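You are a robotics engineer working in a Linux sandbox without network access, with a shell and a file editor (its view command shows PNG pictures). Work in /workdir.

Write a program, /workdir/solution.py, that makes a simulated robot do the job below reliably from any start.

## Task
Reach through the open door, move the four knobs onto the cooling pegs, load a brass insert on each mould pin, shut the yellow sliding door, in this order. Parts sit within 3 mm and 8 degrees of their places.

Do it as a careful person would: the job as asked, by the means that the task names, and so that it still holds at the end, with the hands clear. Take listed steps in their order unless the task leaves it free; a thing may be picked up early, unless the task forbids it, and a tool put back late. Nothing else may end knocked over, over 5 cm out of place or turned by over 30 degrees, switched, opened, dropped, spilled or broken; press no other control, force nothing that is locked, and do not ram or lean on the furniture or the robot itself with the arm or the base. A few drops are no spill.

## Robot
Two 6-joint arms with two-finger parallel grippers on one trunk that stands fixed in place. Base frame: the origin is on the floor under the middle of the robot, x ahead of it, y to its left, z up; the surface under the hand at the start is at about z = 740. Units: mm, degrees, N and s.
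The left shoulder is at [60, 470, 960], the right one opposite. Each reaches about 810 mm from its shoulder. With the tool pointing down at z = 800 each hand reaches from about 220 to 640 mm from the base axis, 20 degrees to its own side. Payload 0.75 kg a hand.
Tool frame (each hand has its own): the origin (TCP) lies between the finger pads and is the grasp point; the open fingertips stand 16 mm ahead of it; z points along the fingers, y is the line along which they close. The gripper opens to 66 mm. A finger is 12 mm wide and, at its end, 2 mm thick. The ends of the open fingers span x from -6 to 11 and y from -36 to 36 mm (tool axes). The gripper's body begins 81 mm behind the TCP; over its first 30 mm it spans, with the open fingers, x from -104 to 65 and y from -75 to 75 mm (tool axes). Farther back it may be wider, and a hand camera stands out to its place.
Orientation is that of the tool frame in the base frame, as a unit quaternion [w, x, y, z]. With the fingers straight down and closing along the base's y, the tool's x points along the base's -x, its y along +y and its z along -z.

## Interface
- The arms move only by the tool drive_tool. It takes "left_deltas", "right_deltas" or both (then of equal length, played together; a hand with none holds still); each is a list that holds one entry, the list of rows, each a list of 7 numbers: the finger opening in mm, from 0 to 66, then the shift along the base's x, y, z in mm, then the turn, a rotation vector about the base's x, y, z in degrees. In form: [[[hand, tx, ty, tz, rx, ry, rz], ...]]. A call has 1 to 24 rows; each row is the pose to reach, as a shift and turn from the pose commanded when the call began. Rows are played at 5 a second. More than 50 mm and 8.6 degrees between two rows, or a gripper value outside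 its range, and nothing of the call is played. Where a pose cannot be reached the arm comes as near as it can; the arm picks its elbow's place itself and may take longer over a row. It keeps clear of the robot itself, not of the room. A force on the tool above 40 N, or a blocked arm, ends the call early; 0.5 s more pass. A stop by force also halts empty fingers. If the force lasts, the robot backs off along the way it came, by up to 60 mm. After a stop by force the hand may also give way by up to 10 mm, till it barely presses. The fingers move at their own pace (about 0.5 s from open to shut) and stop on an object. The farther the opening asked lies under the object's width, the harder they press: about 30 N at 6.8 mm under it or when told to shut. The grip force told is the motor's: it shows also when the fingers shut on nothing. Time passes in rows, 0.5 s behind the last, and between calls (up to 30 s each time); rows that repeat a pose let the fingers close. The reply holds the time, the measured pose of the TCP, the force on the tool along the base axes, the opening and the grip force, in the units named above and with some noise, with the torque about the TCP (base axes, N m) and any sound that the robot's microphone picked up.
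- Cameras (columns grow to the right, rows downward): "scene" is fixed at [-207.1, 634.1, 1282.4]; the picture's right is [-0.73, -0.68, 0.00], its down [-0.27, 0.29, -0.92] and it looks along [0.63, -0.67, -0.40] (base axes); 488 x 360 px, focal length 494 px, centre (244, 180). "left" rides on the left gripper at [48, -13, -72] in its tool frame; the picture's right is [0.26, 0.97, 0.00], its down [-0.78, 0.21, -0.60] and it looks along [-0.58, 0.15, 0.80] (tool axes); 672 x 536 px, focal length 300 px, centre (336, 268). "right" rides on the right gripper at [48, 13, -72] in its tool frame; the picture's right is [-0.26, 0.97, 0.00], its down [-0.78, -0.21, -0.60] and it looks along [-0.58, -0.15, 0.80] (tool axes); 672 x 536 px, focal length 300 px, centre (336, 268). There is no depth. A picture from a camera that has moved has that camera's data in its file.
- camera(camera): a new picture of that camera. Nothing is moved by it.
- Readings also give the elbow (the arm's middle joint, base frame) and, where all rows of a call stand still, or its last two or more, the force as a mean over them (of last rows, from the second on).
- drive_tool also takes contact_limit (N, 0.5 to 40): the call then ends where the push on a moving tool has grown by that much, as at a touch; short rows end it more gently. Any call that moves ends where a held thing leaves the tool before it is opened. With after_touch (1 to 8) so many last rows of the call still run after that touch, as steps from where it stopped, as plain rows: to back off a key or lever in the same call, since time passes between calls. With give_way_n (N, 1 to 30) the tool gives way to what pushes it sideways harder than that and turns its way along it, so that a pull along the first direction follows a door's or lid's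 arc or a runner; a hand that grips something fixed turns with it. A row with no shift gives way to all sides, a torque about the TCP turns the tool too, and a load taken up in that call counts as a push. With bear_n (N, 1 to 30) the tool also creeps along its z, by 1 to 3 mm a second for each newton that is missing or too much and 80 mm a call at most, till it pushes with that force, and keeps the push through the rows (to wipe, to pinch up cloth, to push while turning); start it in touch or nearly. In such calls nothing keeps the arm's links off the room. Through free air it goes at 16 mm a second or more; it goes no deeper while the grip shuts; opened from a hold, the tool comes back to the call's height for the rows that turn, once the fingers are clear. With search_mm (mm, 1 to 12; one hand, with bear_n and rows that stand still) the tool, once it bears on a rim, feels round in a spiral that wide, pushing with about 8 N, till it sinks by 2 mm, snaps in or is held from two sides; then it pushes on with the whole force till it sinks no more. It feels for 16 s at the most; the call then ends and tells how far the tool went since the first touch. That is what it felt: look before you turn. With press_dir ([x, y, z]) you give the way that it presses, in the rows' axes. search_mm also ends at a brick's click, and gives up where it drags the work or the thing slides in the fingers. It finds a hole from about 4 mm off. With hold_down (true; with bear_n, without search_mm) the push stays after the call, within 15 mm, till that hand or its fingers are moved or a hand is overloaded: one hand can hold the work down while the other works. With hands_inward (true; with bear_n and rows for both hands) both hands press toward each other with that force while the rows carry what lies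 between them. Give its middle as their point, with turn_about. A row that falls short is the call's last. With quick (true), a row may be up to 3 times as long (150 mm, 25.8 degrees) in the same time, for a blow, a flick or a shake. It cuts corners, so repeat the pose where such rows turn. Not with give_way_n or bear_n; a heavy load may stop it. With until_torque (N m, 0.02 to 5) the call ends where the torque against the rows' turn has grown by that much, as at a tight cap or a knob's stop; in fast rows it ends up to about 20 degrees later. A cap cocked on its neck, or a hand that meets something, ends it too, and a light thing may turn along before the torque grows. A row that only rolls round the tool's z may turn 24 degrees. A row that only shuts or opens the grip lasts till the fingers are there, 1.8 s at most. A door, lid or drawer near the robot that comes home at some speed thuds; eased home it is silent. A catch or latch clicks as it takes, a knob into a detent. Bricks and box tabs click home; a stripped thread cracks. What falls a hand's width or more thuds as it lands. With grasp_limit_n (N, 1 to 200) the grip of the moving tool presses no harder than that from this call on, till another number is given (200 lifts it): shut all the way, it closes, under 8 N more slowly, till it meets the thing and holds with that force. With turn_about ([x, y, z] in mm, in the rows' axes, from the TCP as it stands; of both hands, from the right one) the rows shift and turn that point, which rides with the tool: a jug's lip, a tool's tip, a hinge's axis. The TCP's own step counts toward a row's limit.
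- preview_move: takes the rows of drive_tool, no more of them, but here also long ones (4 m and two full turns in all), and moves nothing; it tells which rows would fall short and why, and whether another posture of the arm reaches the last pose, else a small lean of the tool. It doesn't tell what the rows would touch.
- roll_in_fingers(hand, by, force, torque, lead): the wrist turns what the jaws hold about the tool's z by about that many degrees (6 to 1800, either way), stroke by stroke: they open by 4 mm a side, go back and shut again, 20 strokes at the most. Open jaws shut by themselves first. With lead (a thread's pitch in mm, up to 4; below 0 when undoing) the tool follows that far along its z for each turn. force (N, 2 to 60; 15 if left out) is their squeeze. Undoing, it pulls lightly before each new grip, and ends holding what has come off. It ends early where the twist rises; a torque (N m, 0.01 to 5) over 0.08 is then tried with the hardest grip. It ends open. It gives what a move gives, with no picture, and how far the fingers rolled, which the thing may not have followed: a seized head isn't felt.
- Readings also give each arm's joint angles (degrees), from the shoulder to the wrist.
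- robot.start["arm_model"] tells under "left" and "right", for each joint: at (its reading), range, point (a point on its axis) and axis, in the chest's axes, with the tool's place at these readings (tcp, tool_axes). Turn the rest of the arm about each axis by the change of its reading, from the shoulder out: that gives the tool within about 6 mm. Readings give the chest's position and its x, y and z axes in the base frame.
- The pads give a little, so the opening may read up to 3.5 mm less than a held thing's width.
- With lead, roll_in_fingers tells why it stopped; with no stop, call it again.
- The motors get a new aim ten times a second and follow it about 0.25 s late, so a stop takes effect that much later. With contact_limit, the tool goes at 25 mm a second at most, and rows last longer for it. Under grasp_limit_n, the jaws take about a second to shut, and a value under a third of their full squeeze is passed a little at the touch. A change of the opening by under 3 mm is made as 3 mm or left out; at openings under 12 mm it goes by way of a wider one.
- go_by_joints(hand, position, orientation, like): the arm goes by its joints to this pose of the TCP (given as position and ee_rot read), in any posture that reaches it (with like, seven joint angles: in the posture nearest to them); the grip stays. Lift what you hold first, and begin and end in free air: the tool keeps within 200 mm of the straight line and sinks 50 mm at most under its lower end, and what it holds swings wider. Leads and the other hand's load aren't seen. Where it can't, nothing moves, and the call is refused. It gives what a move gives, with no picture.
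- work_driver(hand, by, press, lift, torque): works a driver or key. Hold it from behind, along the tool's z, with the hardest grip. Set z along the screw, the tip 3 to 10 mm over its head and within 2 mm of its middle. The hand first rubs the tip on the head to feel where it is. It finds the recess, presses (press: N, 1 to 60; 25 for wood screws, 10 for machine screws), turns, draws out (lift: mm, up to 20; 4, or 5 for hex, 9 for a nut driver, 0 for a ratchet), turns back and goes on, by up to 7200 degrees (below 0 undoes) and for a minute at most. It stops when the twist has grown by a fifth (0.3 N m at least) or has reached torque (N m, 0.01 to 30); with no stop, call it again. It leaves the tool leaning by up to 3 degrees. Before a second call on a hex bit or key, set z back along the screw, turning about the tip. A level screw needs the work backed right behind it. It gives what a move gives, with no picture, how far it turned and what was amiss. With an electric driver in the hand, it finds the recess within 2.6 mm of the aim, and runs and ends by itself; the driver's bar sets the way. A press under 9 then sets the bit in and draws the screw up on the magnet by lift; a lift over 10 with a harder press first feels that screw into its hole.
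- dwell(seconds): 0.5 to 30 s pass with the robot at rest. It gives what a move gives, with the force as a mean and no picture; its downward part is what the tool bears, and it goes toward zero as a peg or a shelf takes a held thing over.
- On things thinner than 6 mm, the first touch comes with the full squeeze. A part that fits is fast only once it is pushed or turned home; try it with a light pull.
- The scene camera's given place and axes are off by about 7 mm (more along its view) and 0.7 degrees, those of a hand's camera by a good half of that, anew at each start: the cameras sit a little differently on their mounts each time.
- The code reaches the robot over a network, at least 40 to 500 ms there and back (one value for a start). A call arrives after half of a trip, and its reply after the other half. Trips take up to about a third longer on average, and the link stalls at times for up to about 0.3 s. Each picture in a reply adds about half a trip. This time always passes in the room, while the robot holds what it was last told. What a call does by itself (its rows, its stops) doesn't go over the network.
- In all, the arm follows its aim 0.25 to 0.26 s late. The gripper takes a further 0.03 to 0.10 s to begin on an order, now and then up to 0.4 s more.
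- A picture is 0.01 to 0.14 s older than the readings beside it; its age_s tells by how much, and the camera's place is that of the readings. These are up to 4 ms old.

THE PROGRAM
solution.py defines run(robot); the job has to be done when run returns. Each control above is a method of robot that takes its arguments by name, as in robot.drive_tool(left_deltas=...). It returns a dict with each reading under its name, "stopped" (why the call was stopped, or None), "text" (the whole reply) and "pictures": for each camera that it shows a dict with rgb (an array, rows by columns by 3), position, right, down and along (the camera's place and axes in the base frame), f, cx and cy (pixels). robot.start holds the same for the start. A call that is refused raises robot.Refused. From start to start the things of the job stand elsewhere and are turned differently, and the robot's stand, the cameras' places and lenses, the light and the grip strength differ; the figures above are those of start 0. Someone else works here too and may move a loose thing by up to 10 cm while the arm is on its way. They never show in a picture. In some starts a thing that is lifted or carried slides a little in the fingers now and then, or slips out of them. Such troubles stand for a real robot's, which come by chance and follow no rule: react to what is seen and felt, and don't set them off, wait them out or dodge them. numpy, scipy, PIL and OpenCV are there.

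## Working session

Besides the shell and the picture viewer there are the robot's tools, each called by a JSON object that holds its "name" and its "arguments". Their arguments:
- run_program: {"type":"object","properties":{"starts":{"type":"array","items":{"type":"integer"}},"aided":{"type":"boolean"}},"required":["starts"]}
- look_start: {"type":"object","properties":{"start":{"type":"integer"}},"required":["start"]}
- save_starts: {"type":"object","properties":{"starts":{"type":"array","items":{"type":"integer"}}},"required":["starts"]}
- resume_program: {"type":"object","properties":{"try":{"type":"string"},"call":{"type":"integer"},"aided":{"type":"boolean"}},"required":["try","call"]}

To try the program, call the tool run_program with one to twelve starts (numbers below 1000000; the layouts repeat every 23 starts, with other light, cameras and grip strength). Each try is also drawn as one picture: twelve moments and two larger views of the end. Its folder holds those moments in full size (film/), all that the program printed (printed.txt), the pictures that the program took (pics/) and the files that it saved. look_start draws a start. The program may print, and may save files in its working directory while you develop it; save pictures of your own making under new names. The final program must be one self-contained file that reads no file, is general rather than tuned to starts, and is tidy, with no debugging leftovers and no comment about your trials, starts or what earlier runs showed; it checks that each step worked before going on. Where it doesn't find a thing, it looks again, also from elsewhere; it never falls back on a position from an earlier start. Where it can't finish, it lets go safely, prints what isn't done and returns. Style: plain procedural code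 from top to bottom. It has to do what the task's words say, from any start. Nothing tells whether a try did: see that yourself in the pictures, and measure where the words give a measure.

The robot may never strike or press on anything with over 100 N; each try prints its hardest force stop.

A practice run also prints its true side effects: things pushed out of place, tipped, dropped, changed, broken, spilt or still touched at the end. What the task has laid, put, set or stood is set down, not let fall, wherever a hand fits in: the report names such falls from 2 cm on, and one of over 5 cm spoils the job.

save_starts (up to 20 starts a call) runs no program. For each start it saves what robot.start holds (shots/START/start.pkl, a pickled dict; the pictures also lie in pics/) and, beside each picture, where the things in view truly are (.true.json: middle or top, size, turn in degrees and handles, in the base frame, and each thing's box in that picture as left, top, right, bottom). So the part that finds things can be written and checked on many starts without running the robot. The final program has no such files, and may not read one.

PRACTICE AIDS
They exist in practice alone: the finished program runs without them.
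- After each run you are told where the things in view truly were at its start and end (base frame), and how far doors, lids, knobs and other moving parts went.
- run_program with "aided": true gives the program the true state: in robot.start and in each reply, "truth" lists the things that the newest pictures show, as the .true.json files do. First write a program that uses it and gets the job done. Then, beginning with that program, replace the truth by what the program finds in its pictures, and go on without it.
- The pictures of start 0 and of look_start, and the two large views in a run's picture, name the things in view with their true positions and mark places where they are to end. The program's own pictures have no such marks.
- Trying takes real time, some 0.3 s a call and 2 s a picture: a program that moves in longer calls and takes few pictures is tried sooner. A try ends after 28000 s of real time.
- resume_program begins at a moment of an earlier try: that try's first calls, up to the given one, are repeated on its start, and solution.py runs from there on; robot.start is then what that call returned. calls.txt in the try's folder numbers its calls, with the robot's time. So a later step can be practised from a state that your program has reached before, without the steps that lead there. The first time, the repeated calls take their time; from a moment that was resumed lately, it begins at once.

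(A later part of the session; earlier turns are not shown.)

{"name": "run_program", "arguments": {"starts": [200,201,202,203,204,205,206,207,208,209,210,211]}}

```text
start 200: the program ran to its end; ended at 718 s after 371 calls; force stops 0; side effects: none; picture: runs/037_start200/film.png
truly, at the start (base frame, mm): fluted knob middle [456.0, -39.0, 849.0], turned -82.0 degrees; brass insert middle [264.0, -23.0, 749.0], turned -116.0 degrees; fluted knob middle [433.0, -104.0, 849.0], turned -90.0 degrees; brass insert middle [313.0, 257.0, 749.0], turned -23.0 degrees; fluted knob middle [517.0, -17.0, 849.0], turned -90.0 degrees; brass insert middle [367.0, 96.0, 749.0], turned 130.0 degrees; fluted knob middle [517.0, -104.0, 849.0], turned -90.0 degrees; brass insert middle [266.0, 260.0, 749.0], turned -12.0 degrees; yellow sliding door middle [394.0, 323.0, 1003.0], slid to 395.0 (shut 0.0, open 395.0)
truly, at the end (base frame, mm): fluted knob middle [282.0, -215.0, 766.0], turned -123.0 degrees; brass insert middle [517.0, -104.0, 844.0], turned -162.0 degrees; fluted knob middle [282.0, -145.0, 766.0], turned -71.0 degrees; brass insert middle [433.0, -17.0, 844.0], turned -119.0 degrees; fluted knob middle [282.0, -355.0, 766.0], turned -170.0 degrees; brass insert middle [433.0, -103.0, 844.0], turned 80.0 degrees; fluted knob middle [282.0, -285.0, 766.0], turned -170.0 degrees; brass insert middle [517.0, -16.0, 844.0], turned -134.0 degrees; yellow sliding door middle [394.0, -72.0, 1003.0], slid to -0.0 (shut 0.0, open 395.0); leaflet middle [617.0, -517.0, 873.0], turned -93.0 degrees
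truly, parts that move: yellow sliding door slides from 0 (shut) to 395 (open) mm: 395 at the start, -0 to 395 on the way, -0 at the end
Done.

start 201: the program ran to its end; ended at 1013 s after 544 calls; force stops 0; side effects: none; picture: runs/037_start201/film.png
truly, at the start (base frame, mm): fluted knob middle [458.0, 8.0, 849.0], turned -90.0 degrees; brass insert middle [398.0, 130.0, 763.0], turned -13.0 degrees; fluted knob middle [433.0, -53.0, 849.0], turned -90.0 degrees; fluted knob middle [517.0, 34.0, 849.0], turned -90.0 degrees; brass insert middle [301.0, -32.0, 747.0], turned -6.0 degrees; fluted knob middle [517.0, -53.0, 849.0], turned -90.0 degrees; brass insert middle [350.0, -60.0, 749.0], turned -87.0 degrees; yellow sliding door middle [394.0, 373.0, 1003.0], slid to 395.0 (shut 0.0, open 395.0); leaflet middle [526.0, -446.0, 873.0], turned -90.0 degrees
truly, at the end (base frame, mm): fluted knob middle [282.0, -165.0, 766.0], turned -110.0 degrees; brass insert middle [517.0, 34.0, 844.0], turned -36.0 degrees; fluted knob middle [282.0, -305.0, 766.0], turned -160.0 degrees; brass insert middle [517.0, -54.0, 844.0], turned -12.0 degrees; fluted knob middle [282.0, -94.0, 766.0], turned -141.0 degrees; fluted knob middle [282.0, -235.0, 766.0], turned -180.0 degrees; brass insert middle [433.0, -53.0, 844.0], turned -76.0 degrees; yellow sliding door middle [394.0, -22.0, 1003.0], slid to -0.0 (shut 0.0, open 395.0); leaflet middle [526.0, -446.0, 873.0], turned -90.0 degrees
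truly, parts that move: yellow sliding door slides from 0 (shut) to 395 (open) mm: 395 at the start, -0 to 395 on the way, -0 at the end
Setback: not all inserts were found.
Done.

start 202: the program ran to its end; ended at 636 s after 373 calls; force stops 0; side effects: none; picture: runs/037_start202/film.png
truly, at the start (base frame, mm): fluted knob middle [453.0, 13.0, 849.0], turned -94.0 degrees; brass insert middle [343.0, 298.0, 749.0], turned -112.0 degrees; fluted knob middle [433.0, -54.0, 849.0], turned -90.0 degrees; brass insert middle [355.0, 153.0, 749.0], turned 61.0 degrees; fluted knob middle [517.0, 33.0, 849.0], turned -90.0 degrees; brass insert middle [394.0, 92.0, 763.0], turned -86.0 degrees; fluted knob middle [517.0, -54.0, 849.0], turned -90.0 degrees; brass insert middle [316.0, 80.0, 749.0], turned -105.0 degrees; yellow sliding door middle [394.0, 373.0, 1003.0], slid to 395.0 (shut 0.0, open 395.0)
truly, at the end (base frame, mm): fluted knob middle [282.0, -95.0, 766.0], turned -114.0 degrees; fluted knob middle [282.0, -235.0, 766.0], turned -180.0 degrees; fluted knob middle [282.0, -165.0, 766.0], turned -140.0 degrees; fluted knob middle [282.0, -305.0, 766.0], turned -170.0 degrees; brass insert middle [517.0, -54.0, 844.0], turned -83.0 degrees; yellow sliding door middle [394.0, -22.0, 1003.0], slid to -0.0 (shut 0.0, open 395.0); leaflet middle [499.0, -493.0, 873.0], turned -79.0 degrees
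truly, parts that move: yellow sliding door slides from 0 (shut) to 395 (open) mm: 395 at the start, -0 to 395 on the way, -0 at the end
Done.

start 203: the program ran to its end; ended at 566 s after 350 calls; force stops 0; side effects: none; picture: runs/037_start203/film.png
truly, at the start (base frame, mm): fluted knob middle [439.0, 60.0, 849.0], turned -93.0 degrees; brass insert middle [311.0, 199.0, 749.0], turned -159.0 degrees; fluted knob middle [433.0, -3.0, 849.0], turned -90.0 degrees; brass insert middle [293.0, 290.0, 761.0], turned -151.0 degrees; fluted knob middle [517.0, 84.0, 849.0], turned -90.0 degrees; brass insert middle [336.0, -35.0, 749.0], turned -112.0 degrees; fluted knob middle [517.0, -3.0, 849.0], turned -90.0 degrees; brass insert middle [321.0, 18.0, 749.0], turned 92.0 degrees; yellow sliding door middle [394.0, 423.0, 1003.0], slid to 395.0 (shut 0.0, open 395.0); leaflet middle [395.0, -431.0, 873.0], turned -101.0 degrees
truly, at the end (base frame, mm): fluted knob middle [282.0, -45.0, 766.0], turned -108.0 degrees; fluted knob middle [282.0, -185.0, 766.0], turned -160.0 degrees; brass insert middle [517.0, -3.0, 844.0], turned 110.0 degrees; fluted knob middle [282.0, -115.0, 766.0], turned -130.0 degrees; fluted knob middle [282.0, -255.0, 766.0], turned -158.0 degrees; brass insert middle [517.0, 84.0, 844.0], turned 152.0 degrees; yellow sliding door middle [394.0, 28.0, 1003.0], slid to -0.0 (shut 0.0, open 395.0); leaflet middle [395.0, -431.0, 873.0], turned -101.0 degrees; sample cap middle [335.0, -740.0, 753.0], turned -90.0 degrees
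truly, parts that move: yellow sliding door slides from 0 (shut) to 395 (open) mm: 395 at the start, -0 to 395 on the way, -0 at the end
Done.

start 204: the program ran to its end; ended at 658 s after 394 calls; force stops 0; side effects: none; picture: runs/037_start204/film.png
truly, at the start (base frame, mm): fluted knob middle [509.0, -72.0, 849.0], turned -83.0 degrees; brass insert middle [410.0, 149.0, 749.0], turned 167.0 degrees; fluted knob middle [483.0, -154.0, 849.0], turned -90.0 degrees; brass insert middle [333.0, 20.0, 761.0], turned -138.0 degrees; fluted knob middle [567.0, -67.0, 849.0], turned -90.0 degrees; brass insert middle [292.0, 203.0, 749.0], turned 127.0 degrees; fluted knob middle [567.0, -154.0, 849.0], turned -90.0 degrees; brass insert middle [447.0, 25.0, 763.0], turned -63.0 degrees; yellow sliding door middle [444.0, 273.0, 1003.0], slid to 395.0 (shut 0.0, open 395.0)
truly, at the end (base frame, mm): fluted knob middle [332.0, -265.0, 766.0], turned -7.0 degrees; brass insert middle [483.0, -67.0, 844.0], turned 114.0 degrees; fluted knob middle [332.0, -195.0, 766.0], turned -81.0 degrees; brass insert middle [567.0, -154.0, 844.0], turned -175.0 degrees; fluted knob middle [332.0, -405.0, 766.0], turned 166.0 degrees; brass insert middle [567.0, -66.0, 844.0], turned 77.0 degrees; fluted knob middle [332.0, -335.0, 766.0], turned -179.0 degrees; brass insert middle [483.0, -154.0, 844.0], turned -97.0 degrees; yellow sliding door middle [444.0, -121.0, 1003.0], slid to 0.5 (shut 0.0, open 395.0)
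truly, parts that move: yellow sliding door slides from 0 (shut) to 395 (open) mm: 395 at the start, 0.4 to 395 on the way, 0.5 at the end
Setback: the insert slipped out of the fingers.
Done.

start 205: the program ran to its end; ended at 910 s after 486 calls; force stops 0; side effects: none; picture: runs/037_start205/film.png
truly, at the start (base frame, mm): fluted knob middle [452.0, 15.0, 849.0], turned -89.0 degrees; brass insert middle [284.0, 321.0, 749.0], turned 73.0 degrees; fluted knob middle [433.0, -54.0, 849.0], turned -90.0 degrees; fluted knob middle [517.0, 33.0, 849.0], turned -90.0 degrees; brass insert middle [330.0, 296.0, 749.0], turned 18.0 degrees; fluted knob middle [517.0, -54.0, 849.0], turned -90.0 degrees; brass insert middle [357.0, -76.0, 749.0], turned 84.0 degrees; yellow sliding door middle [394.0, 373.0, 1003.0], slid to 395.0 (shut 0.0, open 395.0)
truly, at the end (base frame, mm): fluted knob middle [282.0, -95.0, 766.0], turned -90.0 degrees; fluted knob middle [282.0, -235.0, 766.0], turned 179.0 degrees; brass insert middle [517.0, -53.0, 844.0], turned 44.0 degrees; fluted knob middle [282.0, -165.0, 766.0], turned -141.0 degrees; fluted knob middle [282.0, -305.0, 766.0], turned -141.0 degrees; brass insert middle [433.0, -54.0, 844.0], turned 105.0 degrees; yellow sliding door middle [394.0, -22.0, 1003.0], slid to -0.0 (shut 0.0, open 395.0); leaflet middle [435.0, -473.0, 873.0], turned -98.0 degrees
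truly, parts that move: yellow sliding door slides from 0 (shut) to 395 (open) mm: 395 at the start, -0 to 395 on the way, -0 at the end
Setback: not all inserts were found.
Done.

start 206: the program ran to its end; ended at 886 s after 505 calls; force stops 0; side effects: none; picture: runs/037_start206/film.png
truly, at the start (base frame, mm): fluted knob middle [455.0, 110.0, 849.0], turned -78.0 degrees; brass insert middle [354.0, 375.0, 749.0], turned 13.0 degrees; fluted knob middle [433.0, 47.0, 849.0], turned -90.0 degrees; brass insert middle [387.0, 187.0, 763.0], turned -45.0 degrees; fluted knob middle [517.0, 134.0, 849.0], turned -90.0 degrees; brass insert middle [276.0, 409.0, 749.0], turned -69.0 degrees; fluted knob middle [517.0, 47.0, 849.0], turned -90.0 degrees; brass insert middle [394.0, 78.0, 763.0], turned -52.0 degrees; yellow sliding door middle [394.0, 473.0, 1003.0], slid to 395.0 (shut 0.0, open 395.0); leaflet middle [496.0, -392.0, 873.0], turned -78.0 degrees
truly, at the end (base frame, mm): fluted knob middle [282.0, 5.0, 766.0], turned -87.0 degrees; brass insert middle [517.0, 47.0, 844.0], turned -4.0 degrees; fluted knob middle [282.0, -205.0, 766.0], turned 145.0 degrees; brass insert middle [517.0, 133.0, 844.0], turned -85.0 degrees; fluted knob middle [282.0, -65.0, 766.0], turned -116.0 degrees; brass insert middle [433.0, 47.0, 844.0], turned 19.0 degrees; fluted knob middle [282.0, -135.0, 766.0], turned -120.0 degrees; brass insert middle [433.0, 134.0, 844.0], turned -10.0 degrees; yellow sliding door middle [394.0, 78.0, 1003.0], slid to -0.0 (shut 0.0, open 395.0); leaflet middle [496.0, -392.0, 873.0], turned -78.0 degrees; sample cap middle [335.0, -690.0, 753.0], turned -90.0 degrees
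truly, parts that move: yellow sliding door slides from 0 (shut) to 395 (open) mm: 395 at the start, -0 to 395 on the way, -0 at the end
Setback: the knob slipped out of the fingers.
Setback: the knob slipped out of the fingers.
Setback: the insert has turned in the fingers.
Done.

start 207: the program ran to its end; ended at 729 s after 397 calls; force stops 0; side effects: none; picture: runs/037_start207/film.png
truly, at the start (base frame, mm): fluted knob middle [456.0, 11.0, 849.0], turned -88.0 degrees; brass insert middle [387.0, 54.0, 763.0], turned 32.0 degrees; fluted knob middle [433.0, -54.0, 849.0], turned -90.0 degrees; brass insert middle [278.0, 313.0, 749.0], turned 17.0 degrees; fluted knob middle [517.0, 33.0, 849.0], turned -90.0 degrees; brass insert middle [363.0, 145.0, 747.0], turned -91.0 degrees; fluted knob middle [517.0, -54.0, 849.0], turned -90.0 degrees; brass insert middle [268.0, -87.0, 761.0], turned -102.0 degrees; yellow sliding door middle [394.0, 373.0, 1003.0], slid to 395.0 (shut 0.0, open 395.0); leaflet middle [496.0, -494.0, 873.0], turned -96.0 degrees
truly, at the end (base frame, mm): fluted knob middle [282.0, -305.0, 766.0], turned -171.0 degrees; brass insert middle [517.0, -54.0, 844.0], turned -176.0 degrees; yellow sliding door middle [394.0, -22.0, 1003.0], slid to -0.0 (shut 0.0, open 395.0); leaflet middle [496.0, -494.0, 873.0], turned -96.0 degrees
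truly, parts that move: yellow sliding door slides from 0 (shut) to 395 (open) mm: 395 at the start, -0 to 395 on the way, -0 at the end
Done.

start 208: the program ran to its end; ended at 595 s after 353 calls; force stops 0; side effects: none; picture: runs/037_start208/film.png
truly, at the start (base frame, mm): fluted knob middle [433.0, 134.0, 849.0], turned -90.0 degrees; brass insert middle [319.0, 289.0, 749.0], turned 60.0 degrees; fluted knob middle [439.0, 72.0, 849.0], turned -88.0 degrees; brass insert middle [282.0, 216.0, 761.0], turned -149.0 degrees; fluted knob middle [517.0, 134.0, 849.0], turned -90.0 degrees; brass insert middle [350.0, 374.0, 749.0], turned 70.0 degrees; fluted knob middle [517.0, 47.0, 849.0], turned -90.0 degrees; brass insert middle [271.0, 307.0, 761.0], turned 175.0 degrees; yellow sliding door middle [394.0, 473.0, 1003.0], slid to 395.0 (shut 0.0, open 395.0); leaflet middle [531.0, -366.0, 873.0], turned -79.0 degrees
truly, at the end (base frame, mm): fluted knob middle [282.0, 5.0, 766.0], turned -109.0 degrees; brass insert middle [517.0, 47.0, 844.0], turned 30.0 degrees; fluted knob middle [282.0, -205.0, 766.0], turned -160.0 degrees; brass insert middle [433.0, 134.0, 844.0], turned -151.0 degrees; fluted knob middle [282.0, -65.0, 766.0], turned -120.0 degrees; brass insert middle [433.0, 46.0, 844.0], turned 96.0 degrees; fluted knob middle [282.0, -135.0, 766.0], turned -130.0 degrees; brass insert middle [517.0, 134.0, 844.0], turned 73.0 degrees; yellow sliding door middle [394.0, 78.0, 1003.0], slid to -0.0 (shut 0.0, open 395.0); leaflet middle [531.0, -366.0, 873.0], turned -79.0 degrees; sample cap middle [335.0, -690.0, 753.0], turned -90.0 degrees
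truly, parts that move: yellow sliding door slides from 0 (shut) to 395 (open) mm: 395 at the start, -0 to 395 on the way, -0 at the end
Done.

start 209: the program ran to its end; ended at 648 s after 360 calls; force stops 0; side effects: none; picture: runs/037_start209/film.png
truly, at the start (base frame, mm): fluted knob middle [433.0, 84.0, 849.0], turned -90.0 degrees; brass insert middle [315.0, 331.0, 749.0], turned 151.0 degrees; fluted knob middle [433.0, -3.0, 849.0], turned -90.0 degrees; brass insert middle [368.0, 327.0, 749.0], turned -56.0 degrees; fluted knob middle [517.0, 84.0, 849.0], turned -90.0 degrees; brass insert middle [394.0, 126.0, 763.0], turned -15.0 degrees; fluted knob middle [497.0, 20.0, 849.0], turned -93.0 degrees; brass insert middle [358.0, 244.0, 747.0], turned 89.0 degrees; yellow sliding door middle [394.0, 423.0, 1003.0], slid to 395.0 (shut 0.0, open 395.0)
truly, at the end (base frame, mm): fluted knob middle [282.0, -44.0, 766.0], turned -89.0 degrees; brass insert middle [433.0, -3.0, 844.0], turned 66.0 degrees; fluted knob middle [282.0, -255.0, 766.0], turned 178.0 degrees; brass insert middle [517.0, 84.0, 844.0], turned -76.0 degrees; fluted knob middle [282.0, -114.0, 766.0], turned -130.0 degrees; brass insert middle [433.0, 84.0, 844.0], turned -12.0 degrees; fluted knob middle [282.0, -185.0, 766.0], turned -133.0 degrees; brass insert middle [517.0, -3.0, 844.0], turned -131.0 degrees; yellow sliding door middle [394.0, 28.0, 1003.0], slid to -0.0 (shut 0.0, open 395.0); leaflet middle [588.0, -421.0, 873.0], turned -106.0 degrees; sample cap middle [335.0, -740.0, 753.0], turned -90.0 degrees
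truly, parts that move: yellow sliding door slides from 0 (shut) to 395 (open) mm: 395 at the start, -0 to 395 on the way, -0 at the end
Done.

start 210: the program ran to its end; ended at 681 s after 346 calls; force stops 0; side effects: none; picture: runs/037_start210/film.png
truly, at the start (base frame, mm): fluted knob middle [446.0, -89.0, 849.0], turned -95.0 degrees; brass insert middle [374.0, 75.0, 749.0], turned 127.0 degrees; fluted knob middle [433.0, -153.0, 849.0], turned -90.0 degrees; brass insert middle [276.0, -130.0, 749.0], turned -120.0 degrees; fluted knob middle [517.0, -66.0, 849.0], turned -90.0 degrees; brass insert middle [326.0, 4.0, 749.0], turned -116.0 degrees; fluted knob middle [517.0, -153.0, 849.0], turned -90.0 degrees; brass insert middle [327.0, 87.0, 749.0], turned 121.0 degrees; yellow sliding door middle [394.0, 273.0, 1003.0], slid to 395.0 (shut 0.0, open 395.0); leaflet middle [494.0, -571.0, 873.0], turned -83.0 degrees
truly, at the end (base frame, mm): fluted knob middle [282.0, -195.0, 766.0], turned -127.0 degrees; brass insert middle [433.0, -66.0, 844.0], turned 85.0 degrees; fluted knob middle [282.0, -265.0, 766.0], turned -90.0 degrees; brass insert middle [433.0, -153.0, 844.0], turned -141.0 degrees; fluted knob middle [283.0, -405.0, 766.0], turned -161.0 degrees; brass insert middle [517.0, -153.0, 844.0], turned -129.0 degrees; fluted knob middle [283.0, -335.0, 766.0], turned -179.0 degrees; brass insert middle [517.0, -66.0, 844.0], turned 32.0 degrees; yellow sliding door middle [394.0, -122.0, 1003.0], slid to -0.0 (shut 0.0, open 395.0); leaflet middle [494.0, -571.0, 873.0], turned -83.0 degrees
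truly, parts that move: yellow sliding door slides from 0 (shut) to 395 (open) mm: 395 at the start, -0 to 395 on the way, -0 at the end
Done.

start 211: the program ran to its end; ended at 745 s after 362 calls; force stops 0; side effects: none; picture: runs/037_start211/film.png
truly, at the start (base frame, mm): fluted knob middle [509.0, -71.0, 849.0], turned -94.0 degrees; brass insert middle [406.0, 36.0, 749.0], turned 45.0 degrees; fluted knob middle [483.0, -154.0, 849.0], turned -90.0 degrees; brass insert middle [388.0, -146.0, 749.0], turned 57.0 degrees; fluted knob middle [567.0, -67.0, 849.0], turned -90.0 degrees; brass insert middle [308.0, 83.0, 761.0], turned -49.0 degrees; fluted knob middle [567.0, -154.0, 849.0], turned -90.0 degrees; brass insert middle [305.0, 216.0, 749.0], turned -94.0 degrees; yellow sliding door middle [444.0, 273.0, 1003.0], slid to 395.0 (shut 0.0, open 395.0)
truly, at the end (base frame, mm): fluted knob middle [332.0, -335.0, 766.0], turned 175.0 degrees; brass insert middle [567.0, -67.0, 844.0], turned 58.0 degrees; fluted knob middle [332.0, -195.0, 766.0], turned -82.0 degrees; brass insert middle [483.0, -154.0, 844.0], turned 59.0 degrees; fluted knob middle [332.0, -405.0, 766.0], turned 172.0 degrees; brass insert middle [567.0, -154.0, 844.0], turned -86.0 degrees; fluted knob middle [332.0, -265.0, 766.0], turned -10.0 degrees; brass insert middle [483.0, -67.0, 844.0], turned 163.0 degrees; yellow sliding door middle [444.0, -122.0, 1003.0], slid to -0.0 (shut 0.0, open 395.0); leaflet middle [582.0, -578.0, 873.0], turned -101.0 degrees
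truly, parts that move: yellow sliding door slides from 0 (shut) to 395 (open) mm: 395 at the start, -0 to 395 on the way, -0 at the end
Done.
```

```bash
cd /workdir; for s in 201 202 203 205 207; do echo $s; ls runs/037_start$s/pics | grep png | tail -9 | tr '\n' ' '; echo; done; ls runs/037_start207 runs/037_start207/film; tail -5 runs/037_start207/calls.txt | cut -c1-200
```

```text
201
547_right.png 550_right.png 552_right.png 555_right.png 557_right.png 559_right.png 565_left.png 589_left.png 596_right.png 
202
363_left.png 367_left.png 369_left.png 376_right.png 378_right.png 380_right.png 386_left.png 411_left.png 418_right.png 
203
341_left.png 344_left.png 346_left.png 353_right.png 355_right.png 357_right.png 361_left.png 387_left.png 393_right.png 
205
486_right.png 489_right.png 492_right.png 494_right.png 497_right.png 499_right.png 503_left.png 528_left.png 535_right.png 
207
394_right.png 396_right.png 399_right.png 402_right.png 404_right.png 406_right.png 412_left.png 438_left.png 444_right.png 
runs/037_start207:
calls.txt
film
film.png
pics
printed.txt
solution.py

runs/037_start207/film:
00_0s.png
01_34s.png
02_70s.png
03_98s.png
04_124s.png
05_176s.png
06_219s.png
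07_308s.png
08_388s.png
09_483s.png
10_663s.png
11_729s.png
393 719.8 s drive_tool
394 722.6 s drive_tool
395 722.8 s camera
396 726.2 s drive_tool
397 729.1 s drive_tool
```

View /workdir/runs/037_start207/film.png

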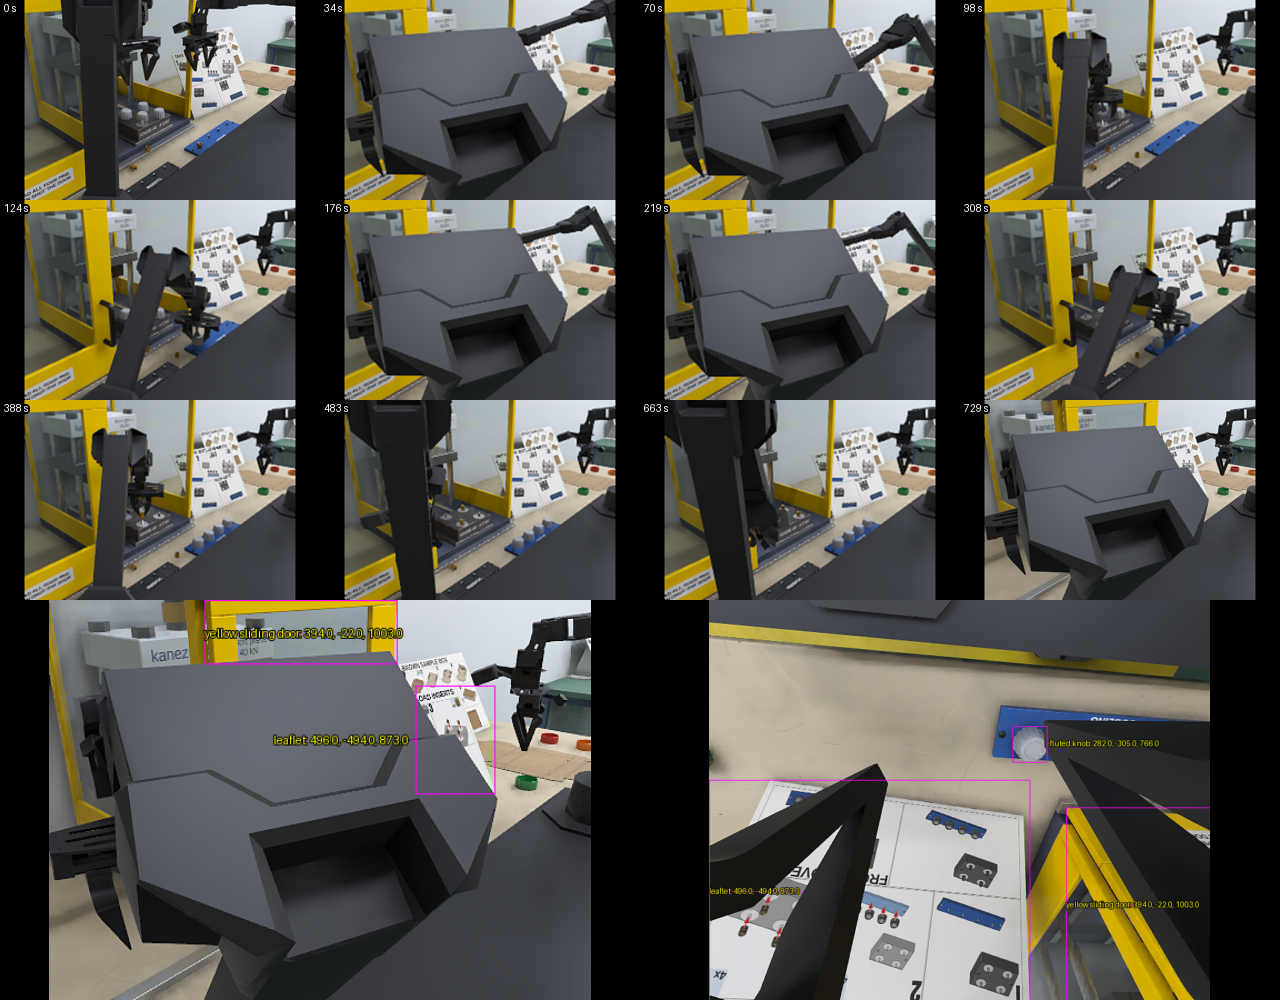

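```bash
cd /workdir; cat > dev/lastpics.py <<'E'
# lastpics.py RUN START... : the last pictures that the program took
import sys,glob,cv2,numpy as np
rows=[]
for s in sys.argv[2:]:
    f=sorted(glob.glob(f'/workdir/runs/{int(sys.argv[1]):03d}_start{s}/pics/*.png'),key=lambda p:int(p.split('/')[-1].split('_')[0]))
    f=[p for p in f if 'scene' not in p][-8:]
    ims=[]
    for p in f:
        im=cv2.resize(cv2.imread(p),(470,375),interpolation=cv2.INTER_AREA); cv2.putText(im,s+' '+p.split('/')[-1][:-4],(4,18),0,.6,(0,0,255),2); ims.append(im)
    rows+=[np.hstack(ims[:4]),np.hstack(ims[4:])]
cv2.imwrite('/workdir/pics/last.png',np.vstack(rows))
E
python3 dev/lastpics.py 37 207 202; cp pics/last.png pics/last_a.png; python3 dev/lastpics.py 37 201 203; cp pics/last.png pics/last_b.png; python3 dev/lastpics.py 37 205; cp pics/last.png pics/last_c.png
```

```text
(no output)
```

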